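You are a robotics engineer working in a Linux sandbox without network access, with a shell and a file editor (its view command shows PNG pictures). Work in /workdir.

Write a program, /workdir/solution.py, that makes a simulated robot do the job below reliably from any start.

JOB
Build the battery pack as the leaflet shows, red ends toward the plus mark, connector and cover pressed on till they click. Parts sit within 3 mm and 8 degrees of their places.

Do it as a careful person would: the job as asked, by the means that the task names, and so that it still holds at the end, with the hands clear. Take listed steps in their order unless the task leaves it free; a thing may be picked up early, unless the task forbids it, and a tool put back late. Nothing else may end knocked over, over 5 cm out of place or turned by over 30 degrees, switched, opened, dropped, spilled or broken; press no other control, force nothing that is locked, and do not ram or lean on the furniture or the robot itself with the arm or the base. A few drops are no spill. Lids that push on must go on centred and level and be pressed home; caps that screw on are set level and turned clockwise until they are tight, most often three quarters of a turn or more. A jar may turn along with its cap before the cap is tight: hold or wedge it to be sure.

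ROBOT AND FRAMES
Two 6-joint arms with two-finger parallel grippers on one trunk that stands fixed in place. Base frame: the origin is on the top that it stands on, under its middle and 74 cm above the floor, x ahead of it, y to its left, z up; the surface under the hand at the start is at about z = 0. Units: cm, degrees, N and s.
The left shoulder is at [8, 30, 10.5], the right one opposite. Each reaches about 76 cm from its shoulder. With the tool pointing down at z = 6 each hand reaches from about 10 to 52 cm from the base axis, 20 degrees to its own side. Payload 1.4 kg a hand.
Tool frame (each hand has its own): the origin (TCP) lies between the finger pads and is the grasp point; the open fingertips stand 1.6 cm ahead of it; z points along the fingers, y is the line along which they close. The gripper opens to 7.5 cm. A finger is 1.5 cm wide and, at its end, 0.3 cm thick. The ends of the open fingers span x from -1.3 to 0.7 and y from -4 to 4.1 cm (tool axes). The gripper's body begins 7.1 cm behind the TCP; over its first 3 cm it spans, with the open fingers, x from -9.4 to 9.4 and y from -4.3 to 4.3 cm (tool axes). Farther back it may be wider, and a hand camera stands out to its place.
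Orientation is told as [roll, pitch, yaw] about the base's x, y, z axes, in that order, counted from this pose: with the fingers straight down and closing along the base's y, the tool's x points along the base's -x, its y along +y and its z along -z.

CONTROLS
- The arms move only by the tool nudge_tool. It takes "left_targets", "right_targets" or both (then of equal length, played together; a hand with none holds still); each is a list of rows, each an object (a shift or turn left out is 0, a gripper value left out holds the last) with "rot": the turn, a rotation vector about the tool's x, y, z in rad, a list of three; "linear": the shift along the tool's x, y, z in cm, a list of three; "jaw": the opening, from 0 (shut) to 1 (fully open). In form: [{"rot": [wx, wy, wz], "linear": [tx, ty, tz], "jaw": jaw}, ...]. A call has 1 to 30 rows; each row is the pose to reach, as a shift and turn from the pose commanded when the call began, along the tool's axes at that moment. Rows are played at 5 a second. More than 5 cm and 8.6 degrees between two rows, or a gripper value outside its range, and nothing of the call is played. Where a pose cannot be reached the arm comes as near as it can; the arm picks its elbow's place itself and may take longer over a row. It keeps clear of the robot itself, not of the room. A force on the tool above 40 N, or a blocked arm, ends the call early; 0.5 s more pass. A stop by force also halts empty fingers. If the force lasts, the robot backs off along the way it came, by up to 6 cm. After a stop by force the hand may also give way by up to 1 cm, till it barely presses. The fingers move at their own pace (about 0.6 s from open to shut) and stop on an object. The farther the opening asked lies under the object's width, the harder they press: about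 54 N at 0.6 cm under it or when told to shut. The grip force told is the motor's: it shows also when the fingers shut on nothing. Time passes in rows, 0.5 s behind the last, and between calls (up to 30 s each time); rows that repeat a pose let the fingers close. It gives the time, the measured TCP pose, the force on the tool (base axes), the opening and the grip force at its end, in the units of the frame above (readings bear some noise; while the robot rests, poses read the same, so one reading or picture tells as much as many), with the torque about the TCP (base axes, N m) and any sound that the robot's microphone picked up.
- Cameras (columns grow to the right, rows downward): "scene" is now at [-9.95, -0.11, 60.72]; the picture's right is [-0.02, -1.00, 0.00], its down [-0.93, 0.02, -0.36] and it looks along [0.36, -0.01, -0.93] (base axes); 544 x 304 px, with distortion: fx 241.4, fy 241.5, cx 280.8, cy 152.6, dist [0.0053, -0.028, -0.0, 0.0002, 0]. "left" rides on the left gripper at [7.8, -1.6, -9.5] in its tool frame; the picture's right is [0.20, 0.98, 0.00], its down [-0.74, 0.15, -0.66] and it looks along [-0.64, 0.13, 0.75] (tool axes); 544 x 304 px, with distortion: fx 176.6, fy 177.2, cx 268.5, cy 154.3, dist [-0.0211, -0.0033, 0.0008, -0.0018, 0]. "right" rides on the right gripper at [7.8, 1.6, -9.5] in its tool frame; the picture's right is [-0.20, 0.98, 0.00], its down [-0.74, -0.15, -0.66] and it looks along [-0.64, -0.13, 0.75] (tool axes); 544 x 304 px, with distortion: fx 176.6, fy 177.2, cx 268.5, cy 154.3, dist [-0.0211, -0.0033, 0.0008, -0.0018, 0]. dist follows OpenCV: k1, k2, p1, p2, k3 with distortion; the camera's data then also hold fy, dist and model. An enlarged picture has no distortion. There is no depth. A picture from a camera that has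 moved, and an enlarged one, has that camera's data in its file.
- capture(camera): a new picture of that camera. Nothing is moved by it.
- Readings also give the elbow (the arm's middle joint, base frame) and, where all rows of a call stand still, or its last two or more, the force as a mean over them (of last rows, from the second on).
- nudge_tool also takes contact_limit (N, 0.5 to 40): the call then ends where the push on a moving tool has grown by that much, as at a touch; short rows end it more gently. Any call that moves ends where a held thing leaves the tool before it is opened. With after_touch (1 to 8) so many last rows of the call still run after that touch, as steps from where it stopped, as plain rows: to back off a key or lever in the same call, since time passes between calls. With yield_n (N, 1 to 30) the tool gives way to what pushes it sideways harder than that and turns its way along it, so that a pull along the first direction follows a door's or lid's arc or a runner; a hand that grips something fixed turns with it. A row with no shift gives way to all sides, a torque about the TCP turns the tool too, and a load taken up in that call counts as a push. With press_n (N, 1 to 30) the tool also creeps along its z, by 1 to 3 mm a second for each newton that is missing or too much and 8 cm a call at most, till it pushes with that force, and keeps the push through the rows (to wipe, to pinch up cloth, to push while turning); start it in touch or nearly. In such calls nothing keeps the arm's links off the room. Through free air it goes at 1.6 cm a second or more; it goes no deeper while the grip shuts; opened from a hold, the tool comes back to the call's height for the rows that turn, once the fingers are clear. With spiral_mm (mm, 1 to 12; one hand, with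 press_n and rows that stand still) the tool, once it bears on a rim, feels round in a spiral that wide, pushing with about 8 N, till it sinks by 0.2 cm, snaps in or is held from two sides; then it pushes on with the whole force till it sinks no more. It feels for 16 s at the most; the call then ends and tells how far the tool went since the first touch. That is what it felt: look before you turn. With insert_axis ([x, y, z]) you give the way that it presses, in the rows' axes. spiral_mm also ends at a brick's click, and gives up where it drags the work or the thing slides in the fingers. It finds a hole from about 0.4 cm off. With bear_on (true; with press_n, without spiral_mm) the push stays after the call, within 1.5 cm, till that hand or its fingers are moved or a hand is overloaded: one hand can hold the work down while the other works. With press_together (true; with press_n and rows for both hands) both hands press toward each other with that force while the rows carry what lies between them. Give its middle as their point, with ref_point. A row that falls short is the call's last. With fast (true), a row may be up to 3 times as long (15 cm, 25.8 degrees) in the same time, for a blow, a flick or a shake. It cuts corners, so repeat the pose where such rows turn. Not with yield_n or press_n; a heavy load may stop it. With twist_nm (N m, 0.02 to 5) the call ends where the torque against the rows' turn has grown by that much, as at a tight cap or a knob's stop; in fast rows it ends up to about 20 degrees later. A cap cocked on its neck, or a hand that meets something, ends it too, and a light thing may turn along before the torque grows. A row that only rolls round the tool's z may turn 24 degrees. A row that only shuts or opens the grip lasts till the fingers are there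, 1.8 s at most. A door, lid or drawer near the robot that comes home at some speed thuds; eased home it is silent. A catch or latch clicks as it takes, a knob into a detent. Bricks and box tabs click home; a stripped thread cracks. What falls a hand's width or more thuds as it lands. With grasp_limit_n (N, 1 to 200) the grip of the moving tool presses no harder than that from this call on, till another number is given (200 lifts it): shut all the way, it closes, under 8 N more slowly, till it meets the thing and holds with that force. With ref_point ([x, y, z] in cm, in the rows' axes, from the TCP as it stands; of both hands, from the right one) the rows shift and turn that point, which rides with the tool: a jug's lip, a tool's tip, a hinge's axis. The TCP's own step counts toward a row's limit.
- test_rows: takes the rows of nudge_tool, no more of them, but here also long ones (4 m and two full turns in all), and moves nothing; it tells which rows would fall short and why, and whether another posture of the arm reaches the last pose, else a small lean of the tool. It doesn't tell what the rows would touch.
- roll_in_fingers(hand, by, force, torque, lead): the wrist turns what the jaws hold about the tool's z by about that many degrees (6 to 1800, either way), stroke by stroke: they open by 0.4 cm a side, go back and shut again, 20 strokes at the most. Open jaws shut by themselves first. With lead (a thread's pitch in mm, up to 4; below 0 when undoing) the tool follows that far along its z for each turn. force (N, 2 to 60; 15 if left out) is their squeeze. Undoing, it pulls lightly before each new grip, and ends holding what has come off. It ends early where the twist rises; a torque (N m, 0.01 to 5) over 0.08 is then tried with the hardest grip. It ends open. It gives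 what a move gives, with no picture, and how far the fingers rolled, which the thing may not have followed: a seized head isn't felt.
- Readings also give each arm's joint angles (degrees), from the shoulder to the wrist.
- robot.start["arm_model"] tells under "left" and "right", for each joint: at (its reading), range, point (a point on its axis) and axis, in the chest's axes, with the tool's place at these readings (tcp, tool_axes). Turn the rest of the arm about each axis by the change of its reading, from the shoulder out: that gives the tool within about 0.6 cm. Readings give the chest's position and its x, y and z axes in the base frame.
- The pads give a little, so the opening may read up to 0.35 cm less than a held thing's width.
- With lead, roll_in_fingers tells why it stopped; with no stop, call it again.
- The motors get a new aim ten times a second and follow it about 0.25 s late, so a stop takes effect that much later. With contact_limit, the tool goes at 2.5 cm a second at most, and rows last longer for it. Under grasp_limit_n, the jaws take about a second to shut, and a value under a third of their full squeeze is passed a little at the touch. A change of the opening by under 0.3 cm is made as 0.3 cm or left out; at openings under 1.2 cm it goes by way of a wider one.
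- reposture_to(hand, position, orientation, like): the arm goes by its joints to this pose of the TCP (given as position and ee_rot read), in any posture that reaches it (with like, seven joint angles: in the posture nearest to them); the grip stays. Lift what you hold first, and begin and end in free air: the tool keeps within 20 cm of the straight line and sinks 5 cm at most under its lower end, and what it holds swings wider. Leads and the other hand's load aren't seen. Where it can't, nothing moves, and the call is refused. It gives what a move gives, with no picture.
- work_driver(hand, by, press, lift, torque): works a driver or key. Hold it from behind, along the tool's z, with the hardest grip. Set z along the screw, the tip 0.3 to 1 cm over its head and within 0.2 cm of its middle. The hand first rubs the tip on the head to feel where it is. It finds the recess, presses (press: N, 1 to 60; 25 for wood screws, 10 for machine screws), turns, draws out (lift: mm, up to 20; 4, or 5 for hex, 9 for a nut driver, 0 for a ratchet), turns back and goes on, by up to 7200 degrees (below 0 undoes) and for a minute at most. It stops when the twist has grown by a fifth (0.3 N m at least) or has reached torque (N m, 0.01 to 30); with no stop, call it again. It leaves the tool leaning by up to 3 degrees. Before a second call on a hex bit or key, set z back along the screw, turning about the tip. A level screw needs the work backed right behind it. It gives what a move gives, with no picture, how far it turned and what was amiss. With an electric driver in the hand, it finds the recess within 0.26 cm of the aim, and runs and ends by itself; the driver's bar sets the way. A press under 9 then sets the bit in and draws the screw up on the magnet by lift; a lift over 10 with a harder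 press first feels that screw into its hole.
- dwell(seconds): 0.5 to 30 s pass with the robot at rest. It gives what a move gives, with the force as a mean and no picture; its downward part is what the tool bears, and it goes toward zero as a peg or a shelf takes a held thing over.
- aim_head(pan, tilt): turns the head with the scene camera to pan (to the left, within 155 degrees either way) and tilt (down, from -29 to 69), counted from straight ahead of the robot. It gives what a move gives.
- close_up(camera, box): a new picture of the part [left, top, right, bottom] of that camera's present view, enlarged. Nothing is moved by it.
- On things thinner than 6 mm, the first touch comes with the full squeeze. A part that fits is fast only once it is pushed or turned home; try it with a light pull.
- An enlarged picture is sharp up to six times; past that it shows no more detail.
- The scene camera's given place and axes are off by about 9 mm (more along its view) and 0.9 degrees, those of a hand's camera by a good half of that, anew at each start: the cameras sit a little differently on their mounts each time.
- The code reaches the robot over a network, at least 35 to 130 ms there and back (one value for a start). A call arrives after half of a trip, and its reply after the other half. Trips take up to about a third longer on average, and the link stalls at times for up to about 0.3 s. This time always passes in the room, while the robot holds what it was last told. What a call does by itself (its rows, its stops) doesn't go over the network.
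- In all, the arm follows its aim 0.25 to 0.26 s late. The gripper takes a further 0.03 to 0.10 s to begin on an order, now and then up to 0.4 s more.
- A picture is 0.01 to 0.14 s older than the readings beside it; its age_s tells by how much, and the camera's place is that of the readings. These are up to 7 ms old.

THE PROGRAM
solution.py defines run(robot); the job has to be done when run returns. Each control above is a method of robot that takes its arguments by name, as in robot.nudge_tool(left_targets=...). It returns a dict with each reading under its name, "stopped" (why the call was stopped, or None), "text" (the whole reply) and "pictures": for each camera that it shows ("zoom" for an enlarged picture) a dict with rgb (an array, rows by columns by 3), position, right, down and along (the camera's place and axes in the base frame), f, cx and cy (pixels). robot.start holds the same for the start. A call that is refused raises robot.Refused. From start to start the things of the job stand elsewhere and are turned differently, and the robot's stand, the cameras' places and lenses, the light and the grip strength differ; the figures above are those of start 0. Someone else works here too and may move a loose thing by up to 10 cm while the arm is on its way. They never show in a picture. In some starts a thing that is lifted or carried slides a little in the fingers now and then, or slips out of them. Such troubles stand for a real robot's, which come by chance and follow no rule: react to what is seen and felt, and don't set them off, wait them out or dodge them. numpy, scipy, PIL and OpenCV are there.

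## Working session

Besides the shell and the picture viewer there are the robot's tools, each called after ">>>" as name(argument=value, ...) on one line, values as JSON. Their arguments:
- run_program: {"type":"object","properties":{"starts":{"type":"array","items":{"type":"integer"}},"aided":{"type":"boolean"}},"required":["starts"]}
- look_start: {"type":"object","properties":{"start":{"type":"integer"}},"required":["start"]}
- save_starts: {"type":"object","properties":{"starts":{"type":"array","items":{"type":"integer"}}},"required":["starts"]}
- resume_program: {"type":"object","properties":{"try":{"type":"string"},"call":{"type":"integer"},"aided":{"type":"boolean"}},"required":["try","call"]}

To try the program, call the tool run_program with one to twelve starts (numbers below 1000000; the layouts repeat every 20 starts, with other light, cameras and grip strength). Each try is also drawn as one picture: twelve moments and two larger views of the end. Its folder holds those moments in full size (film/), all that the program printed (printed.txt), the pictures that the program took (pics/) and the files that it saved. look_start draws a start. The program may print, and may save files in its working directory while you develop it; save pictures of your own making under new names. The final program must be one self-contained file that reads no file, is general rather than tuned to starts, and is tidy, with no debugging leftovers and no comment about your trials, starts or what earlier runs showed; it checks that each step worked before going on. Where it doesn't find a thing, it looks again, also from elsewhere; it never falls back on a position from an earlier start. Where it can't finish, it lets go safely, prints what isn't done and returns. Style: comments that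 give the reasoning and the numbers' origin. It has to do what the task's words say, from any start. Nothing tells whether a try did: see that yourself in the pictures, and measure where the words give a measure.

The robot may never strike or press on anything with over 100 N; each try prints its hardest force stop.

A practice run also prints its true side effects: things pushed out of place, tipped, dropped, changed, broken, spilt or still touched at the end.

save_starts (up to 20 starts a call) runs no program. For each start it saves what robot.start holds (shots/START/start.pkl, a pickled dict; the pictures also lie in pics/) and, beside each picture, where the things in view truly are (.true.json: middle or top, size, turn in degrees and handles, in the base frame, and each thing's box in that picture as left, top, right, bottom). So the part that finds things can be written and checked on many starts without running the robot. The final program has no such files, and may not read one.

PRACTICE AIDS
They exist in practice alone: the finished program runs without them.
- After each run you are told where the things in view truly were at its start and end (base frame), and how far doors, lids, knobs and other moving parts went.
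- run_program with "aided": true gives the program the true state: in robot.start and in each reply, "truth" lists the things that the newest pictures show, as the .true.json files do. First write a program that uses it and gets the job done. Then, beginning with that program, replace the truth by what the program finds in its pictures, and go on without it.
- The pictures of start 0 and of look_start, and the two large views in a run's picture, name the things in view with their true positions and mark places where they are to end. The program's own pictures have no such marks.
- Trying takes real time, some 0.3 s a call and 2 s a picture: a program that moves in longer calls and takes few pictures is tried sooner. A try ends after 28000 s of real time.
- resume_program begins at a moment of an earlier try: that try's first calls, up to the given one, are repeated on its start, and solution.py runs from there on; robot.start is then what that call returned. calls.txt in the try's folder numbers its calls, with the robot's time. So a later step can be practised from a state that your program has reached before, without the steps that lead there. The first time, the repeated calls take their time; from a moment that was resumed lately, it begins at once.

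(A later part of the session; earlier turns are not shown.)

```bash
cd /workdir && sed -n 520,980p dev/src/40_job.py
```

```text
        good = (room > 1) & (np.min(clear, 0) > 2.2)
        self.travel(arm, stands[np.argmax(good | (0, 0, 1))], WIDE)

    def feel(self, arm, level):
        """Sets the fingertips on what lies under them, with about 3 N; tells how far over
        a level that is, or without end if the arm was stopped on the way."""
        landed = arm.shift((level - .7 - arm.tips[:, 2].min()) * Z, longest=(.4, 8))
        arm.relax()
        return arm.tips[:, 2].min() - level if landed else np.inf

    def sound(self, arm, part):
        """How much higher than thought the ground beside a part is, if it is free to touch.
        The hand is never 0.9 cm off, so then it has met something else."""
        ground = part.pose[2, 3] + part.kind.shape.low[2]
        landed = arm.tips + (ground + .35 - arm.tips[:, 2].min()) * Z
        if clearance(self.others(part), landed) < .25:
            return 0
        over = self.feel(arm, ground)
        note("   sound", round(over, 2))
        return over if over < .9 else 0

    def pick(self, arm, part, grasp):
        """Takes a part up, unless it turns out to lie elsewhere."""
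        kind = part.kind
        self.step_aside(arm, kind, kind.raised(part.pose) @ grasp)
        view = arm.look(around(kind.shape, part.pose, 1), 2 if kind.shape.size[0] > 10 else 2.6)
        if not self.sight_part(arm, part, view):
            return
        over = kind.shape.high[2] - carry(grasp, TIP * Z)[2] + .5
        self.travel(arm, kind.raised(part.pose) @ grasp, kind.opening(grasp))
        arm.trim(shifted(part.pose @ grasp, over * Z), .1)
        if not self.still_there(arm, part):
            return self.rise(arm)
        if kind is not COVER:
            sight = part.pose[:3, 3] - view.eye
            part.pose = shifted(part.pose, sight / sight[2] * self.sound(arm, part))
        arm.trim(part.pose @ grasp, .07)
        self.take_hold(arm, part)
        self.loose.remove(part)
        part.home = part.pose
        self.sight_load(arm, self.look_at_tips(arm, kind), first=True)
        self.rise(arm)

    def take_hold(self, arm, part):
        kind = part.kind
        arm.set_gap(0)
        # The pads square the part up and centre it.
        grip = inv(arm.hand) @ part.pose
        square = Rotation.align_vectors([Y], [grip[:3, :3] @ np.round(grip[1, :3])])[0].as_matrix()
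        grip = frame(grip[:3, 3] * (1, 0, 1), square @ grip[:3, :3])
        # Shut on a part, the fingers press with about 54 N.
        if not arm.grips(kind.span(inv(grip))) or arm.reading("grasp_force") < 20:
            arm.set_gap(kind.opening(inv(grip)))
            raise Trouble(f"the fingers didn't close on the {kind.name}", part)
        arm.load, arm.grip = part, grip

    def line_up(self, arm, pose):
        """Brings the held part just over a pose. The readings are good for a short way only,
        so it is looked at till the last correction is a small one."""
        kind = arm.load.kind
        goal = kind.raised(pose, kind.entry + .45)
        for _ in range(4):
            view = self.look_at_tips(arm, kind)
            self.sight_jig(arm, view)
            self.sight_load(arm, view)
            miss = carry(arm.hand @ arm.grip, kind.shape.box) - carry(goal, kind.shape.box)
            note("   miss", np.abs(miss).max(0))
            near = np.abs(miss).max() < .5
            arm.trim(goal @ inv(arm.grip), .04 if near else .15)
            if near:
                return

    def work_in(self, arm, pose):
        """Lowers the held part into its seat.

        The soft arm gives about 5 N for each centimetre that the command lies beyond what it
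        touches. A part that bears on a wall jams when it is dragged, so it is lifted and
        set on again a little aside.
        """
        kind = arm.load.kind
        self.travel(arm, kind.raised(pose) @ inv(arm.grip))
        depth = min(kind.entry - carry(pose, kind.shape.box)[:, 2].min(), 1.8)
        away = -unit(np.cross(np.cross(Z, arm.hand[:3, 0]), Z))
        # Glare lengthens the part's near end, so it seems 0.06 cm nearer the camera than it
        # is. A plate's far wall has no lead-in, so plates keep 0.05 toward the near one.
        aim = shifted(pose, -.06 * away * (kind is not COVER) - .05 * X * (kind in PLATES.values()))
        wall = 0
        for tap, (along, across) in enumerate(TAPS):
            self.line_up(arm, shifted(aim, along * away + across * np.cross(Z, away)))
            down = (arm.hand @ arm.grip)[2, 3] - pose[2, 3] + max(.9 - depth, 0)
            arm.shift(-down * Z, longest=(.25, 8))
            if kind is not CELL:
                arm.play(shifted(arm.commanded, WIGGLE))
            arm.relax()
            held = arm.hand @ arm.grip
            miss = between(pose, held)
            note("left", miss, along, across)
            # Heights may all be felt 0.2 cm too high; a wall's top, once felt, shows that.
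            excess = np.clip(wall - depth + kind.catch + .1 - kind.proud, 0, .2)
            if norm(miss[:2]) < .6 and miss[2] < kind.proud + excess:
                return
            # A wall's top is felt 0.1 cm too high. If it seems higher still, the part hangs
            # lower than thought, and so lies farther along the camera's line of sight.
            ray, lower = held[:3, 3] - (arm.hand @ arm.mount)[:3, 3], miss[2] - depth - .1
            if tap == 0 and lower > .12:
                arm.grip = inv(arm.hand) @ shifted(held, -ray / ray[2] * min(lower, .5))
            height = between(pose, arm.hand @ arm.grip)[2]
            wall = max(wall, height)
            arm.shift(max(depth + .6 - height, .5) * Z)
        raise Trouble(f"the {kind.name} doesn't go into its seat")

    def looks_seated(self, arm, part, hand):
        self.rise(arm)
        self.step_aside(arm, part.kind, shifted(hand, 3 * Z))
        view = arm.look(around(part.kind.shape, part.pose, 0), 2.)
        self.sight_jig(arm, view)
        fit = Fit(part.kind.shape, part.pose, [view], [arm.fingers, *self.others(part)],
                  (.05, .003, .3, .03, 2, .03), part.pose, (16, 6, 3))
        note("seated", part.kind.name, between(part.pose, fit.pose).round(2), round(fit.quality, 2))
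        # With one end on a wall a part slopes by 4 degrees or more.
        return -.4 < fit.step[2] < .2 + part.kind.catch and abs(fit.step[4]) < 3 and fit.quality > .15

    def handiest(self, part):
        """An arm, and its hand's pose with the fingertips on the middle of a part's top. The
        arm at work and its present posture are the best known."""
        kind = part.kind
        touches = shifted(kind.grasps, kind.shape.high * Z - carry(kind.grasps, TIP_MIDDLE[None])[:, 0])
        cost = np.array([self.efforts(arm, kind, touches, part.pose[None], [])[0] + kind.costs
                         + 5 * (arm is not self.busy)
                         + norm(between(arm.hand, part.pose @ touches)[:, 3:], axis=1) / 30
                         for arm in self.rig.arms])
        a, t = np.unravel_index(cost.argmin(), cost.shape)
        return self.rig.arms[a], part.pose @ touches[t]

    def poise(self, part, gap):
        """Brings fingertips over the middle of a part's top."""
        arm, hand = self.handiest(part)
        self.travel(arm, part.kind.raised(part.pose) @ inv(part.pose) @ hand, gap)
        self.sight_jig(arm, self.look_at_tips(arm, part.kind))
        arm.trim(shifted(hand, 1.2 * Z), .07)
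        return arm, hand

    def feels_seated(self, part):
        """With one end on a wall, a part's middle stands 0.45 cm too high."""
        arm, _ = self.poise(part, 0)
        over = self.feel(arm, carry(part.pose, part.kind.shape.high * Z)[2])
        note("   felt", round(over, 2))
        self.rise(arm)
        return abs(over - part.kind.catch) < .3

    def press_home(self, part):
        """Presses on the part's middle; true once its catch is heard. Through a grip the
        bending wrist would prise it up again, and on a single point it would tip; so the
        fingertips stand on it, a little apart."""
        arm, hand = self.poise(part, .4 * part.kind.width)
        for _ in range(16):
            # Catches take at 24 N at the most; the robot stops itself at 40 N.
            if self.rig.latched or arm.reading("wrist_force")[2] > 30:
                break
            drift = np.clip(between(hand, arm.hand)[:3], -.2, .2) * (1, 1, 0)
            arm.shift(-.7 * Z - drift, longest=(.25, 8))
            note("   press", between(hand, arm.hand), arm.reading("wrist_force"))
        arm.relax()
        self.rise(arm)
        return self.rig.latched

    def place(self, arm, seat, pose, grasp):
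        part = arm.load
        self.rig.latched = False
        self.work_in(arm, pose)
        arm.set_gap(part.kind.release)
        part.pose, arm.load = pose, None
        self.built.append(part)
        self.unchecked = seat, arm, pose @ grasp

    def check(self, seat, arm, hand):
        """Makes sure of the part that was set in last. If it doesn't sit, it is taken out."""
        part, kind = self.built[-1], seat.kind
        # A picture tells heights poorly, so touch has the last word.
        seated = self.looks_seated(arm, part, hand) or self.feels_seated(part)
        if seated and (not kind.catch or self.press_home(part)):
            self.open.remove(seat)
            self.unchecked = None
            return
        self.unchecked, self.stray = None, self.built.pop()
        if looker := self.locate(part):
            self.fetch(looker, part)
        raise Trouble(f"the {kind.name} doesn't sit in its seat")

    def set_down(self, arm, pose):
        """Stands the held part on the table and lets it go."""
        part = arm.load
        self.travel(arm, part.kind.raised(pose) @ inv(arm.grip))
        arm.trim(shifted(pose, .7 * Z) @ inv(arm.grip), .2)
        arm.shift(-1.6 * Z, longest=(.25, 8))
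        arm.relax()
        arm.set_gap(part.kind.opening(inv(arm.grip)))
        part.pose, arm.load = pose, None
        self.loose.append(part)
        self.rise(arm)

    def free_hands(self):
        """Gets the hands up and empty, whatever has gone wrong."""
        for arm in self.rig.arms:
            self.rise(arm, 8)       # over the arms' feet, too
            if not (part := arm.load):
                continue
            places = np.array([*self.clear_places(part), part.home])
            cost = self.efforts(arm, part.kind, inv(arm.grip)[None], places, self.others())
            if part.kind is COVER and np.isinf(cost.min()):     # it has no room but on the pack
                self.place(arm, self.open[0], self.open[0].pose, inv(arm.grip))
                self.rise(arm)
            else:
                cost[-1] = 10       # its old place is the second choice
                self.set_down(arm, places[cost.argmin()])

    # -- getting back what has fallen

    def look_twice(self, part):
        """An arm, and its searches of two views of a part's place, from 4.5 cm to either side.
        Where the place is hard to reach they are taken from nearer the jig's front."""
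        place, ways = part.pose, np.array(list(itertools.product(range(0, 180, 30), (0, 5, 10))))
        spots = (*place[:2, 3], SAFE + 1.2) + ways[:, 1:] * unit((-10, 0, 0) - place[:3, 3] * (1, 1, 0))
        yaws = np.degrees(np.arctan2(place[1, 0], place[0, 0])) + ways[:, :1]
        pairs = (frame(spots) @ turn(yaws * Z))[:, None] @ frame(np.outer((-4.5, 4.5), Y))
        cost = np.array([self.efforts(arm, CELL, CELL.grasps, np.vstack(pairs), [], WIDE)
                         .reshape(len(pairs), 2, -1).sum(1) + CELL.costs + (arm is not self.busy)
                         + 3 * np.sin(np.radians(ways[:, :1])) + ways[:, 1:] for arm in self.rig.arms])
        a, pair, grasp = np.unravel_index(cost.argmin(), cost.shape)
        arm, searches = self.rig.arms[a], []
        for hand in pairs[pair] @ CELL.grasps[grasp]:
            self.failures.append((arm, hand))
            self.travel(arm, hand, WIDE)
            self.failures.pop()
            view = arm.look(zoom=1.9)
            # The jig makes the view more exact, unless the cover hides an unknown part of it.
            if JIG.clearance(HERE, place[None, :3, 3], 9) < 6 and part.kind is not COVER:
                self.sight_jig(arm, view)
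            searches.append(Search(view, []))
            searches[-1].hide([arm.fingers, *self.tall, *[(p.kind.halo, p.pose) for p in self.loose]])
        return arm, searches

    def may_rest(self, kind, pose):
        """Whether a part could lie so: the right way up for its kind, on something and in nothing."""
        def gap(*but):
            others = [TABLE_TOP, *self.others(*but)]
            skins = np.vstack([carry(at, shape.skin[0]) for shape, at in others])
            return min(clearance(others, carry(pose, kind.shape.skin[0])),
                       clearance([(kind.shape, pose)], skins))

        inside = self.built if kind is COVER else []        # the cover is hollow
        return pose[2, 2] > .6 and gap() < .7 and gap(*inside) > -.55 and not self.taken(kind, pose)

    def guesses(self, part, first, second):
        """Kinds and rough poses for a stray part: in a seat, or within 13 cm of where it was
        lost, on the table, the jig, the case or the cells."""
        def near(points):
            return norm((points - part.pose[:3, 3])[..., :2], axis=-1) < 13

        yield from ((seat.kind, seat.pose) for seat in self.open
                    if seat.kind is part.kind.upright and near(seat.pose[:3, 3]))
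        for kind, level in itertools.product(part.kind.upright.forms, (.01, FLOOR, RIM, FLOOR + 1.8)):
            first.supports = [(Shape([centred((400, 400, level), TABLE)]), frame(level / 2 * Z))]
            found = [pose for pose, _ in first.find(kind.shape, kind.key, near)]
            for pose in [pose for pose in found if not self.taken(kind, pose)][:2]:
                pose = first.climb(kind.shape, kind.key, pose, second)[-1]
                if kind is CELL:        # it is round, so any side may count as its top
                    pose = pose @ turn(np.degrees(np.arctan2(-pose[2, 1], pose[2, 2])) * X)
                yield from ((kind, pose), (kind, pose @ HALF_TURN))

    def locate(self, part):
        """Finds how a stray part lies; gives the arm that has seen it, if any."""
        self.loose = [other for other in self.loose if other is not part]
        for _ in range(2):
            arm, searches = self.look_twice(part)
            found = [(0, None, None)]
            for kind, guess in self.guesses(part, *searches):
                fit = Fit(kind.shape, guess, [search.view for search in searches], self.others(),
                          (.2, .15, .2, .1 if kind is CELL else 5, 2, 2), guess)
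                if self.may_rest(kind, fit.pose):
                    shares = [s.score(kind.shape, kind.key, fit.pose[None])[1] for s in searches]
                    found.append((np.mean(shares) * fit.quality, kind, fit.pose))
            note("   located", [(round(float(m), 2), f is f.upright, *p[:3, 3].round(1).tolist()) for m, f, p in sorted(found[1:], key=lambda f: -f[0])[:4]])
            merit, kind, pose = max(found, key=lambda f: f[0])
            if merit < .2:
                self.phantoms.append(part)
                return None
            before, part.kind, part.pose = part.pose, kind, pose
            if norm(between(before, pose)[:2]) < 4:     # else it is looked at from nearer
                break
        return arm

    def fetch(self, looker, part):
        """Takes a part up however it lies, and turns it upright. It may lie among other things,
        so the fingers open only a little wider than it is."""
        kind, wider = part.kind, (1.2, .5)
        cost = np.array([[self.efforts(arm, kind, kind.grasps, part.pose[None], self.others(), w)[0]
                          + kind.costs + 2 * (arm is not looker) - w for w in wider]
                         for arm in self.rig.arms])
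        if np.isinf(cost.min()):
            raise Trouble(f"no grasp reaches the {kind.name}")
        a, w, g = np.unravel_index(cost.argmin(), cost.shape)
        arm, grasp = self.rig.arms[a], kind.grasps[g]
        note("   fetch", arm.side, wider[w], grasp[:3, 3], grasp[:3, 2], cost.min().round(1), part.pose[:3, 3], part.pose[:3, 2])
        self.failures.append((arm, part.pose @ grasp))
        over = kind.shape.high[2] - carry(grasp, TIP * Z)[2] + .7
        hover = part.pose @ frame(over * Z)
        self.travel(arm, kind.raised(hover) @ grasp, kind.opening(grasp, wider[w]))
        arm.trim(hover @ grasp, .07)
        # A flat part has to be taken right at the ground, so the fingers go on till they bear.
        arm.shift(-(over + .5 * (kind is not kind.upright)) * part.pose[:3, 2], longest=(.4, 8))
        arm.relax()
        self.take_hold(arm, part)
        self.rise(arm)
        self.sight_load(arm, self.look_at_tips(arm, kind), first=True)
        if kind is not kind.upright:
            self.hand_over(arm)
        self.stray = None

    def meeting(self, giver, taker):
        """Where two hands can both hold a toppled part, each leaning by 45 degrees to its own
        side: the pose of the part as an upright one, and both grasps on it."""
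        kind = giver.load.kind.upright
        poses = np.array([self.rig.base @ frame((x, 0, z)) @ turn(yaw * Z) @ turn(roll * X)
                          for x, z, yaw, roll in itertools.product(
                              (24, 32), (12, 17), range(0, 360, 30), (-45, 45))])

        def costs(arm, grasps):
            return sum(self.efforts(arm, kind, grasps @ step, poses, []) for step in (HERE, BACK))

        taking, plans = costs(taker, kind.grasps) + kind.costs, []
        for held in inv(giver.grip @ giver.load.kind.turns @ TOPPLE):
            cost = taking + costs(giver, held[None])
            for g, grasp in enumerate(kind.grasps):
                fingers, body = (carry(grasp, points) for points in hand_points(kind.opening(grasp)))
                cost[:, g] += (12 * max(.8 - giver.fingers[0].clearance(held, fingers).min(), 0)
                               + max(6 - cdist(body, carry(held, hand_points(0)[1])).min(), 0))
            p, g = np.unravel_index(cost.argmin(), cost.shape)
            plans.append((cost.min(), poses[p], held, kind.grasps[g]))
        cost, *plan = min(plans, key=lambda plan: plan[0])
        note("   hand over", cost.round(1), (inv(self.rig.base) @ plan[0])[:3, 3], plan[0][:3, 0], plan[1][:3, 3], plan[1][:3, 0], plan[2][:3, 3], plan[2][:3, 0])
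        if cost > 15:
            raise Trouble(f"the hands can't pass the {kind.name} between them")
        return plan

    def hand_over(self, giver):
        """Stands a toppled part up by passing it to the other hand, at right angles to the first."""
        taker = self.rig.partner(giver)
        lying, (pose, held, grasp) = giver.load, self.meeting(giver, taker)
        part, views = Part(lying.kind.upright, pose), []
        # Each hand comes and goes along its own fingers.
        self.travel(giver, pose @ held @ BACK)
        self.swing(taker, taker.solve((pose @ grasp @ BACK)[None])[1][0], part.kind.opening(grasp))
        try:
            giver.trim(pose @ held, .2)
            for aside in (-2.5, 2.5):
                taker.trim(pose @ grasp @ frame((0, aside, -3.5)), .5)
                views.append(taker.look(around(part.kind.shape, pose, 1.5), 2.))
            fit = Fit(part.kind.shape, giver.hand @ inv(held), views, [giver.fingers, *self.others()],
                      np.repeat((.4, 3), 3), reaches=(28, 10, 4, 2.5))
            if fit.quality < .3:
                raise Trouble(f"the {part.kind.name} isn't to be made out in the other hand")
            part.pose, part.home = fit.pose, lying.home
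            for short in (2, 0):
                taker.trim(fit.pose @ grasp @ frame(-short * Z), .1)
            self.take_hold(taker, part)
            giver.load = None
            giver.set_gap(giver.gap + 1.2)
        finally:
            for arm in sorted((giver, taker), key=lambda arm: arm.load is not None):
                arm.play([arm.commanded @ BACK])

    def retrieve(self):
        """Sees to a stray part. It may have fallen into a seat, or stand well where it is."""
        part = self.stray
        if arm := self.locate(part):
            kind, corners = part.kind, carry(part.pose, part.kind.shape.box)
            seats = [(seat, pose) for seat in self.open for pose in seat.pose @ kind.turns
                     if seat.kind is kind
                     and np.all(np.abs(between(pose, part.pose)) < (.35, .35, .45, 8, 8, 8))]
            if seats:
                seat, part.pose = seats[0]
                self.built.append(part)
                self.unchecked = seat, *self.handiest(part)
            # A thin part's roll is hard to tell from above, and the pads right up to 30 degrees.
            elif (kind is not kind.upright or np.any(np.abs(part.pose[2, :2]) > (.14, .5))
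                  or corners[:, 2].min() > .9 or JIG.clearance(HERE, corners).min() < 1):
                self.fetch(arm, part)
        self.stray = None

    # -- the whole job

    def advance(self):
        """Brings one more part to its seat, or nearer to it."""
        seats = next(seats for step in STEPS if (seats := [seat for seat in step if seat in self.open]))
        kind = seats[0].kind
        if not self.known(kind):
            self.comb(kind)
        # A hand pose counts as a failure till it has proved good, so another is tried next.
        for _ in range(3):
            arm, part, grasp, seat, pose = self.plan(seats)
            self.failures.append((arm, part.pose @ grasp))
            self.pick(arm, part, grasp)
            if arm.load:
                break
        else:
            raise Trouble(f"the {kind.name} keeps turning up elsewhere")
        self.failures[-1] = arm, pose @ grasp
        if seat:
            self.place(arm, seat, pose, grasp)
        else:
            self.set_down(arm, pose)
        self.failures.pop()

    def build(self):
        """After any trouble the hands are freed and the table is looked over anew."""
        for _ in range(TROUBLES):
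            try:
                self.free_hands()
                if self.stray:
                    self.retrieve()
                    self.free_hands()
                self.survey()
                for arm in self.rig.arms:
                    if not arm.met_jig:
                        self.meet_jig(arm)
                while self.open:
                    if not self.unchecked:
                        self.advance()
                    if self.unchecked:
                        self.check(*self.unchecked)
                return
            except self.rig.mishaps as mishap:
                note("TROUBLE", mishap)
                print(f"Trouble: {mishap}.")
                self.stray = getattr(mishap, "stray", None) or self.stray

    def withdraw(self):
        """Lets go of what is still held and takes the hands clear."""
        for _ in range(3):
            with contextlib.suppress(*self.rig.mishaps):
                self.free_hands()
                self.park()
                return
        print("Not done: the hands aren't clear.")


def run(robot):
    job = Job(robot)
    try:
        job.build()
    finally:
        job.withdraw()
    if job.open:
        print("Not done:", ", ".join(seat.kind.name for seat in job.open))
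    else:
        print("The pack is built.")
```

```bash
cd /workdir && cat dev/src/00_head.py dev/src/30_arm.py
```

```text
"""Builds the battery pack: board, four contact plates, six cells, connector, cover.

The seats leave about half a millimetre of play and the arms are read some millimetres
wrong, so nothing is placed by the readings alone. Shape models of the jig and the parts
are fitted to the edges in enlarged pictures; the hand camera then tells where the held
part stands over its seat, and the arm is corrected until both agree.

All poses are 4 x 4 matrices in the jig's frame: origin on the table under the middle of
the case, z up, y along the case toward the minus mark. Units: cm, degrees, N.
"""
import contextlib
import functools
import itertools
import re

import cv2
import numpy as np
from scipy.optimize import linear_sum_assignment
from scipy.spatial import ConvexHull
from scipy.spatial.distance import cdist
from scipy.spatial.transform import Rotation

X, Y, Z = np.eye(3)
HERE = np.eye(4)
inv = np.linalg.inv
norm = np.linalg.norm


class Trouble(Exception):
    """A step didn't come out as it should; it may have left a part lying anyhow."""

    def __init__(self, message, stray=None):
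        super().__init__(message)
        self.stray = stray


# ---------------------------------------------------------------------------- geometry

def frame(at=(0, 0, 0), axes=np.eye(3)):
    """The pose (or stack of poses) with this origin and these axes as columns."""
    pose = np.tile(np.eye(4), np.broadcast_shapes(np.shape(at)[:-1], np.shape(axes)[:-2]) + (1, 1))
    pose[..., :3, :3], pose[..., :3, 3] = axes, at
    return pose


def turn(vector):
    """The pose that turns by this rotation vector."""
    return frame(axes=Rotation.from_rotvec(np.radians(vector)).as_matrix())


def carry(pose, points):
    """Points of a pose's frame, told in the frame around it."""
    if pose.ndim == 3:
        return points @ pose[:, :3, :3].transpose(0, 2, 1) + pose[:, None, :3, 3]
    return points @ pose[:3, :3].T + pose[:3, 3]


def shifted(pose, by):
    """The pose moved by a vector of the frame around it."""
    return frame(by) @ pose


def displaced(step, pivot):
    """The motion that shifts by step[:3] and turns by step[3:], in and about a pivot pose."""
    return pivot @ frame(step[:3]) @ turn(step[3:]) @ inv(pivot)


def between(a, b):
    """Shift and turn, in the outer frame's axes, that bring pose a to pose b."""
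    turning = Rotation.from_matrix((b @ inv(a))[..., :3, :3]).as_rotvec(degrees=True)
    return np.concatenate([b[..., :3, 3] - a[..., :3, 3], turning], -1)


def moved(pose, step):
    """The pose shifted and turned (about its own origin) in the outer frame's axes."""
    step = np.asarray(step, float)
    return frame(pose[..., :3, 3] + step[..., :3], (turn(step[..., 3:]) @ pose)[..., :3, :3])


def unit(v):
    return v / np.maximum(norm(v, axis=-1, keepdims=True), 1e-9)


def angle(a, b):
    return np.degrees(np.arccos(np.clip(unit(a) @ unit(b), -1, 1)))



# -------------------------------------------------------------------------------- arms

JOINTS = [0, 1, 3, 4, 5, 6]         # the third of the seven readings belongs to no joint
FULL_GAP, WIDE = 7.5, 7.2
# Joints 2 to 5 with the hand pointing down, 12 cm up and 24 or 15 cm from the arm's base.
DRAWN_IN = np.array([[2.6, 103, 74.3, 90], [-17.2, 120.3, 76.9, 90]])
PARKED = np.r_[-65, DRAWN_IN[0], 0]         # swung outward, clear of the head's view


def skew(vectors):
    return np.cross(np.eye(3), vectors[..., None, :])


class Linkage:
    """An arm's joints as the robot reads them. Works on whole stacks of poses."""

    def __init__(self, start, side):
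        model, chest = start["arm_model"][side], start["chest position"]
        self.at, self.range, self.points, axes = (
            np.array(model[key])[JOINTS] for key in ("at", "range", "point", "axis"))
        self.points, self.axes = self.points + chest, unit(axes)
        self.tool = frame(np.add(model["tcp"], chest),
                          Rotation.from_matrix(np.transpose(model["tool_axes"])).as_matrix())

    def forward(self, joints):
        """The tool's poses, and their shift and turn for a degree of each joint."""
        change = np.radians(joints - self.at)[..., None, None]
        cross = skew(self.axes)
        links = np.tile(np.eye(4), joints.shape + (1, 1))
        links[..., :3, :3] += np.sin(change) * cross + (1 - np.cos(change)) * (cross @ cross)
        links[..., :3, 3] = self.points - (links[..., :3, :3] @ self.points[..., None])[..., 0]
        for i in range(1, 6):
            links[:, i] = links[:, i - 1] @ links[:, i]
        poses = links[:, 5] @ self.tool
        axes = (links[..., :3, :3] @ self.axes[..., None])[..., 0]
        points = (links[..., :3, :3] @ self.points[..., None])[..., 0] + links[..., :3, 3]
        shifts = np.radians(np.cross(axes, poses[:, None, :3, 3] - points))
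        return poses, np.concatenate([shifts, axes], 2).transpose(0, 2, 1)

    def inverse(self, goals):
        """Joint angles for the goals, and the degrees left to the nearest joint's end
        (below 0 where a goal is out of reach)."""
        offset = goals[:, :2, 3] - self.points[0, :2]
        bearing = np.degrees(np.arctan2(offset[:, 1], offset[:, 0]))
        yaw = np.degrees(np.arctan2(-goals[:, 0, 1], goals[:, 1, 1]))
        joints = np.tile([0., 25, 85, 60, 90, 0], (len(goals), 1))
        sense = np.sign(self.axes[0, 2])        # the left arm is the right one's mirror image
        joints[:, 0], joints[:, 5] = sense * bearing, sense * ((bearing - yaw + 180) % 360 - 180)
        weight = np.array([1, 1, 1, .3, .3, .3])        # a degree counts as 3 mm
        for _ in range(25):
            poses, jacobian = self.forward(joints)
            miss, jacobian = between(poses, goals) * weight, jacobian * weight[:, None]
            back = jacobian.transpose(0, 2, 1)
            step = np.linalg.solve(back @ jacobian + 1e-4 * np.eye(6), back @ miss[..., None])
            step = step[..., 0] / np.maximum(1, np.abs(step).max(1) / 15)
            joints = np.clip(joints + step, *self.range.T)
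            if np.abs(step).max() < 1e-3:
                break
        room = np.minimum(joints - self.range[:, 0], self.range[:, 1] - joints).min(1)
        return joints, np.where(norm(miss, axis=1) < .02, room, -1)


class Arm:
    """One arm: where its hand truly is, and how to bring it somewhere."""

    # What the readings may be off by: the base's place, each joint's zero, the hand's seat
    # on the wrist, and the sag of the three lifting joints for 30 cm of reach.
    DOUBT = np.r_[1.5, 1.5, .2, 1.5, 1, 1.5, 3, 2.5, 2.5, .4, .4, .3, .7, .7, 1, .5, .5, .5]
    PLAY = np.array([.07, .07, .07, .15, .15, .15])         # left over by the gears' play

    def __init__(self, rig, side):
        self.rig, self.side = rig, side
        self.linkage = Linkage(rig.readings, side)
        self.commanded = self.read
        self.mount = inv(self.read) @ camera_pose(rig.readings["pictures"][side])
        self.stiffness, self.evidence = np.diag(1 / self.DOUBT ** 2), np.zeros(len(self.DOUBT))
        self.last_joints, self.last_rest = self.joints, np.zeros(6)
        self.load = self.grip = None        # the held part, and its pose in the tool frame
        self.met_jig = False

    # -- readings

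    def reading(self, name):
        return self.rig.readings[f"{self.side}_{name}"]

    @property
    def read(self):
        axes = Rotation.from_euler("xyz", self.reading("ee_rot"), degrees=True).as_matrix()
        return frame(self.reading("position"), axes @ np.diag([-1, 1, -1]))

    @property
    def joints(self):
        return np.array(self.reading("joint angles"))[JOINTS]

    @property
    def gap(self):
        return self.reading("finger_gap")

    def grips(self, width):
        """The pads give by up to 0.35 cm, and empty fingers shut to nothing."""
        return max(width - .4, .05) < self.gap < width + .25

    def unload(self):
        """Gives the held part, as lying where the hand has it now."""
        part, self.load = self.load, None
        part.pose = self.hand @ self.grip
        return part

    # -- from readings to the truth and back

    def error_terms(self, joints):
        poses, jacobian = self.linkage.forward(joints)
        seat = np.zeros_like(jacobian)
        seat[:, :3, :3] = seat[:, 3:, 3:] = poses[:, :3, :3]
        reach = norm(poses[:, :2, 3] - self.linkage.points[0, :2], axis=1)[:, None, None]
        base = np.broadcast_to(np.eye(6, 3), (len(joints), 6, 3))
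        return np.concatenate([base, jacobian, seat, jacobian[..., 1:4] * (reach / 30 - 1)], 2)

    def error(self, joints):
        """Shift and turn from the read to the true hand. What the fitted terms left
        unexplained at the last look still holds nearby."""
        near = np.exp(-.5 * np.sum(((joints - self.last_joints) / 15) ** 2, 1))
        fitted = np.linalg.solve(self.stiffness, self.evidence)
        return self.error_terms(joints) @ fitted + near[:, None] * self.last_rest

    def learn(self, true_hand):
        """Takes in where a look at the jig has shown the hand to be."""
        joints = self.joints[None]
        terms, seen = self.error_terms(joints)[0], between(self.read, inv(self.rig.base) @ true_hand)
        # A second look from the same posture tells nothing new about the terms.
        if not self.evidence.any() or norm(joints - self.last_joints) > 6:
            self.stiffness += terms.T @ (terms / self.PLAY[:, None] ** 2)
            self.evidence += terms.T @ (seen / self.PLAY ** 2)
        self.last_joints = joints[0]
        self.last_rest = seen - terms @ np.linalg.solve(self.stiffness, self.evidence)

    def move_origin(self, by):
        """Takes in that the TCP lies elsewhere than thought, seen from the hand's camera."""
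        self.mount = frame(-by) @ self.mount
        self.evidence += self.stiffness[:, 9:12] @ by       # the terms of the hand's seat

    @property
    def hand(self):
        return self.rig.base @ moved(self.read, self.error(self.joints[None])[0])

    @property
    def fingers(self):
        return fingers_shape(round(max(self.gap, 0), 2)), self.hand

    @property
    def tips(self):
        return carry(self.hand, hand_points(self.gap)[0])

    @property
    def limbs(self):
        """The arm's rough bulk, for what it hides from the head's camera."""
        wrist = carry(self.read, np.array([[-4.4, 0, -24], [-2, 0, -2]]))
        ends = [self.linkage.points[1], np.array(self.reading("elbow")), *wrist]
        return Shape([rod(a, b, 7) for a, b in zip(ends, ends[1:])]), self.rig.base

    def look(self, points=None, zoom=1.):
        return self.rig.look(self.side, self.hand @ self.mount, points, zoom)

    def hands_at(self, joints):
        return self.rig.base @ moved(self.linkage.forward(joints)[0], self.error(joints))

    def solve(self, hands):
        """Readings, joint angles and room to the joints' ends with the hand at these poses."""
        readings = goals = inv(self.rig.base) @ hands
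        joints, room = self.linkage.inverse(goals)
        for _ in range(2):
            readings = moved(goals, -self.error(joints))
            joints, room = self.linkage.inverse(readings)
        return readings, joints, room

    # -- moving

    def rows(self, poses, longest=(4.5, 8)):
        """Poses on straight lines from the commanded pose through the given ones."""
        rows = [self.commanded]
        for pose in poses:
            start, step = rows[-1], between(rows[-1], pose)
            count = int(np.ceil(max(norm(step[:3]) / longest[0], norm(step[3:]) / longest[1], 1)))
            rows += [moved(start, step * (i + 1) / count) for i in range(count)]
        return rows[1:]

    def targets(self, rows, gap=None):
        jaw = {} if gap is None else {"jaw": float(np.clip(gap / FULL_GAP, 0, 1))}
        steps = between(np.eye(4), inv(self.commanded) @ np.array(rows))
        return {f"{self.side}_targets": [
            {"linear": step[:3].tolist(), "rot": np.radians(step[3:]).tolist(), **jaw}
            for step in steps]}

    def play(self, poses, gap=None, longest=(4.5, 8)):
        """Commands read poses; true if nothing stopped the arm short of the last one."""
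        rows = self.rows(poses, longest)
        while rows:
            batch, rows = rows[:30], rows[30:]
            reply = self.rig.call("nudge_tool", **self.targets(batch, gap))
            stopped = reply["stopped"] or "as far as the arm can" in reply["text"]
            self.commanded = batch[-1]
            if stopped:
                self.relax()
            if self.load and gap is None and not self.grips(self.load.kind.span(inv(self.grip))):
                part = self.unload()
                raise Trouble(f"the {part.kind.name} has slipped out of the fingers", part)
            if stopped:
                return False
        return True

    def relax(self):
        """Commands the pose that is read. That takes the force off whatever the hand bears
        on; and after a press or a stop it is the only way to know the command again."""
        self.commanded = self.read
        try:
            self.rig.call("reposture_to", hand=self.side, position=self.reading("position"),
                          orientation=self.reading("ee_rot"), like=self.reading("joint angles"))
        except self.rig.robot.Refused:
            pass

    def set_gap(self, gap):
        """A stop by force halts the fingers as well, so then they are told again."""
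        for _ in range(3):
            if self.play([self.commanded] * 2, gap):
                return

    def shift(self, by, **options):
        """A straight move from the commanded pose."""
        return self.play([shifted(self.commanded, by @ self.rig.base[:3, :3])], **options)

    def trim(self, hand, tolerance=.05):
        """Brings the hand exactly to a pose nearby.

        A joint sticks up to 0.5 degrees short of its aim and then jumps, so the aim is
        moved on by most of what is missing till the readings agree.
        """
        goal = self.solve(hand[None])[0][0]
        lead = between(goal, self.commanded)
        for attempt in range(7):
            miss = between(self.read, goal)
            if norm(miss[:2]) < tolerance and abs(miss[2]) < .18 and norm(miss[3:]) < .45:
                break
            lead = np.clip(lead + .7 * miss, -.6, .6) if attempt or norm(miss[:3]) < .6 else 0 * miss
            if not self.play([moved(goal, lead)] * 2, longest=(.8, 4)):
                raise Trouble("the hand was stopped short of its place")
        note("   trimmed", between(self.read, goal)) if norm(between(self.read, goal)[:3]) > .25 else 0
        if norm(between(self.read, goal)[:3]) > .7:
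            self.relax()
            raise Trouble("something holds the hand off its place")


class Rig:
    """The robot: its calls, its newest readings and its cameras."""

    def __init__(self, robot):
        self.robot, self.readings = robot, dict(robot.start)
        self.cameras = robot.start["pictures"]
        self.tints = {name: table_colour(picture) for name, picture in self.cameras.items()}
        self.base, self.latched = HERE, False
        # A picture that shows too little can leave the sums without a solution: a ValueError.
        self.mishaps = Trouble, robot.Refused, ValueError
        self.arms = [Arm(self, side) for side in ("left", "right")]

    def partner(self, arm):
        return self.arms[1 - self.arms.index(arm)]

    def call(self, name, **arguments):
        reply = getattr(self.robot, name)(**arguments)
        self.readings.update(reply)
        # A catch snaps as it takes and pops as it lets go.
        for sound in re.findall("snap|click|pop", "".join(re.findall("heard:.*", reply["text"]))):
            self.latched = sound != "pop"
        return reply

    def look(self, camera, pose=None, points=None, zoom=1.):
        """A view from the camera at this pose, enlarged round the points (or all over)."""
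        wide = self.cameras[camera]
        size = np.array(wide["rgb"].shape[1::-1], float)
        low, high, extent = np.zeros(2), size, size / zoom
        boxes = [[*low, *high]] if points is None and zoom > 1 else []
        if points is not None:
            local = carry(inv(pose), points)
            flat = np.clip(local[:, :2] / np.maximum(local[:, 2:], .1), -1.8, 1.8)
            flat *= 1 + wide["dist"][0] * np.sum(flat ** 2, 1, keepdims=True)
            pixels = np.clip(wide["f"] * flat + (wide["cx"], wide["cy"]), 0, size)
            low, high = pixels.min(0), pixels.max(0)
        # As few tiles as cover it, overlapping by a twentieth.
        count = np.ceil(np.maximum((high - low) / extent - .05, .01) / .95 - 1e-6).astype(int)
        places = [(a + b) / 2 + (np.arange(n) - (n - 1) / 2) * .95 * e - e / 2
                  for a, b, n, e in zip(low, high, count, extent)]
        for corner in itertools.product(*places):
            corner = np.clip(corner, 0, size - extent)
            boxes.append([*corner, *(corner + extent)])
        tiles = [self.call("close_up", camera=camera, box=list(map(float, box)))["pictures"]["zoom"]
                 for box in boxes]
        picture = stitched(tiles)
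        pixels = picture["rgb"][::5, ::5].reshape(-1, 3) / self.tints[camera]
        bare = pixels[(norm(chroma(pixels), axis=1) < .06) & (pixels[:, 1] > .7), 1]
        level = np.percentile(bare, 65) if len(bare) > len(pixels) / 20 else 1.2
        return View(picture, self.tints[camera] * level,
                    self.base @ camera_pose(tiles[0]) if pose is None else pose)
```

```bash
cd /workdir && sed -n 1,40p runs/060_start6180/notes.txt | cut -c1-200; cat dev/leftroc.py; cat dev/calls.py
```

```text
[15]    fit0 find_jig jig q0.72 n1418 [ 0.3  -0.34 -0.95  0.    0.    0.8  -0.01]
[15]    identify cover [(0.86, 9.9, 11.2), (0.08, 17.2, 7.6)]
[15]    identify cell [(0.5, -12.4, 13.1), (0.46, -12.4, 17.7), (0.54, -12.3, 8.6), (0.38, -12.4, 3.9), (0.45, -12.8, -2.9), (0.44, -12.5, 22.3), (0.12, -13.1, 15.3)]
[15]    identify board [(0.48, -27.5, -16.5)]
[15]    identify connector [(0.82, 7.7, -4.7), (0.07, 6.1, -6.0)]
[15]    identify blue plate [(0.43, -12.3, -17.0)]
[15]    identify white plate [(0.71, -12.3, -22.1), (0.55, -12.3, -6.6), (0.13, 9.6, -3.2), (0.12, -6.6, 32.4), (0.18, -8.6, 33.4), (0.11, 9.1, -1.9), (0.04, 10.1, -2.3), (0.01, 11.5, -3.7), (0.15, -8
[15]    identify red plate [(0.55, -12.3, -11.8)]
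[15] survey base [-27.87  -0.18  -0.  ] 3 2 [('cover', 9.9, 11.2), ('cell', -12.3, 8.6), ('cell', -12.4, 13.1), ('cell', -12.4, 17.7), ('cell', -12.8, -2.9), ('cell', -12.5, 22.3), ('cell', -12.4, 3.9
[15] meet_jig left t=69
[17]    gap 7.0 -> 7.01 0.1
[18]    fit60 calibrate fingers q0.77 n167 [-0.1   0.68  0.58 -0.24  0.64 -0.66  0.02]
[18]    fit61 calibrate fingers q0.78 n167 [ 0.    0.    0.   -0.02  0.02 -0.04  0.02]
[19]    gap 1.5 -> 1.5 0.1
[20]    fit62 calibrate fingers q0.58 n192 [-0.07  0.1   0.03  0.02 -0.21  0.34 -0.02]
[20]    fit63 calibrate fingers q0.58 n194 [ 0.   -0.02 -0.02  0.05 -0.07  0.27 -0.01]
[23]    fit64 meet_jig jig q0.42 n980 [-0.31  0.42  0.61 -1.36 -1.56  0.88  0.01]
[23]    fit65 fitted jig q0.62 n684 [ 0.01  0.06  0.06 -0.21  0.19 -0.13  0.01]
[25]    fit67 fitted jig q0.71 n978 [ 0.42  0.37  0.16 -0.28  0.1   0.06 -0.01]
[28]    fit69 fitted jig q0.64 n1348 [ 0.17  0.23  0.1  -0.35  0.92  0.07  0.  ]
[30]    fit71 fitted jig q0.68 n907 [ 0.11 -0.11 -0.09 -0.04  0.45 -0.01  0.01]
[34]    fit73 fitted jig q0.69 n836 [-0.08 -0.03 -0.06 -0.02 -0.01 -0.    0.01]
[34]    touch 0.13
[36] meet_jig right t=101
[39]    gap 7.0 -> 7.01 0.1
[40]    fit75 calibrate fingers q0.87 n164 [-0.11 -0.3   0.37  0.38  0.45  0.16  0.01]
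[40]    fit76 calibrate fingers q0.87 n163 [-0.    0.   -0.   -0.   -0.   -0.02  0.01]
[41]    gap 1.5 -> 1.55 0.1
[42]    fit77 calibrate fingers q0.67 n184 [-0.03 -0.03  0.02  0.06 -0.17 -0.37 -0.  ]
[42]    fit78 calibrate fingers q0.70 n183 [-0.    0.01  0.   -0.   -0.07 -0.21  0.  ]
[45]    fit79 meet_jig jig q0.53 n1056 [-0.18 -0.28  0.29 -0.36 -0.58 -0.59  0.01]
[45]    fit80 fitted jig q0.66 n887 [-0.01  0.    0.02 -0.02  0.02 -0.02  0.  ]
[47]    fit82 fitted jig q0.66 n973 [ 0.27 -0.26 -0.05  0.82 -0.62  0.24 -0.01]
[49]    fit84 fitted jig q0.66 n1321 [ 0.14  0.06  0.2   0.1   1.03 -0.24  0.  ]
[51]    fit86 fitted jig q0.78 n1132 [ 0.11  0.07 -0.02  0.23 -0.26 -0.07  0.  ]
[55]    fit88 fitted jig q0.79 n1095 [-0.02  0.1  -0.06  0.14 -0.09 -0.06  0.01]
[55]    touch 0.04
[57] plan left board [-27.51 -16.47   0.9 ] grasp [-0.73  0.    1.79] [ 0.28 -0.   -0.96] seat [2.4 0.  2.1]
[57] pick left board t=132
[62]    identify board [(0.35, -27.4, -17.1)]
import re,glob,pickle,numpy as np,collections,sys,os
S=collections.defaultdict(list)
NM={'board':'protection board','connector':'battery connector','cover':'battery cover','cell':'battery cell'}
Z={'connector':2.0,'cover':2.8}
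for d in sorted(glob.glob('/workdir/runs/0[3-9][0-9]_*')):
    n=int(d.split('/')[3][:3])
    if n<int(sys.argv[1]) or n in(54,55): continue
    try: c=pickle.load(open(d+'/calls.pkl','rb'))
    except Exception: continue
    kind=None
    for l in open(d+'/notes.txt'):
        m=re.match(r'\[\d+\] place \w+ (.*?) t=',l)
        if m: kind=m.group(1)
        m=re.match(r'\[(\d+)\] left \[(.*?)\] (\S+) (\S+)',l)
        if m:
            i=int(m.group(1))-1; v=np.array(m.group(2).split(),float); r=c[i][2]
            if not r.get('truth') or not r.get('est'): continue
            nm=NM.get(kind) or kind.split()[0]+' contact plate'
            _,hand,grip=r['est'][0]; p=(hand@grip)[:3,3]-r['base']
            T=[t for t in r['truth'] if t['name']==nm]
            if not T: continue
            t=min(T,key=lambda t:np.linalg.norm(np.array(t['centre'])-p))
            S['plate' if 'plate' in kind else kind].append((d.split('/')[3],i+1,v,round(t['centre'][2]-Z.get(kind,2.1),1),t['tilt']))
pickle.dump(S,open('/tmp/left.pkl','wb'))
for k,v in S.items():
    print(k,len(v))
    for z in sorted(set(x[3] for x in v)):
        a=np.array([x[2] for x in v if x[3]==z]); print('   true',z,len(a),'left z',np.percentile(a[:,2],[0,5,50,95,100]).round(2),'|x|',np.percentile(abs(a[:,0]),[50,95,100]).round(2),'|y|',np.percentile(abs(a[:,1]),[50,95,100]).round(2))
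import sys,pickle,glob,numpy as np
np.set_printoptions(precision=2,suppress=True,linewidth=200)
C=pickle.load(open(sorted(glob.glob('/workdir/runs/%s*'%sys.argv[1]))[0]+'/calls.pkl','rb'))
for i in range(int(sys.argv[2]),int(sys.argv[3])+1):
    n,k,r=C[i-1]
    if n!='nudge_tool': continue
    h=[s for s in('left','right') if s+'_targets' in k][0];T=k[h+'_targets']
    print(i,len(T),np.array(T[-1]['linear']),np.degrees(T[-1]['rot']),'->',r[h+'_position'],r[h+'_ee_rot'],'F',r[h+'_wrist_force'],'g',r[h+'_finger_gap'],r[h+'_joint angles'] if len(sys.argv)>4 else '','STOP' if r['stopped'] else '')
```

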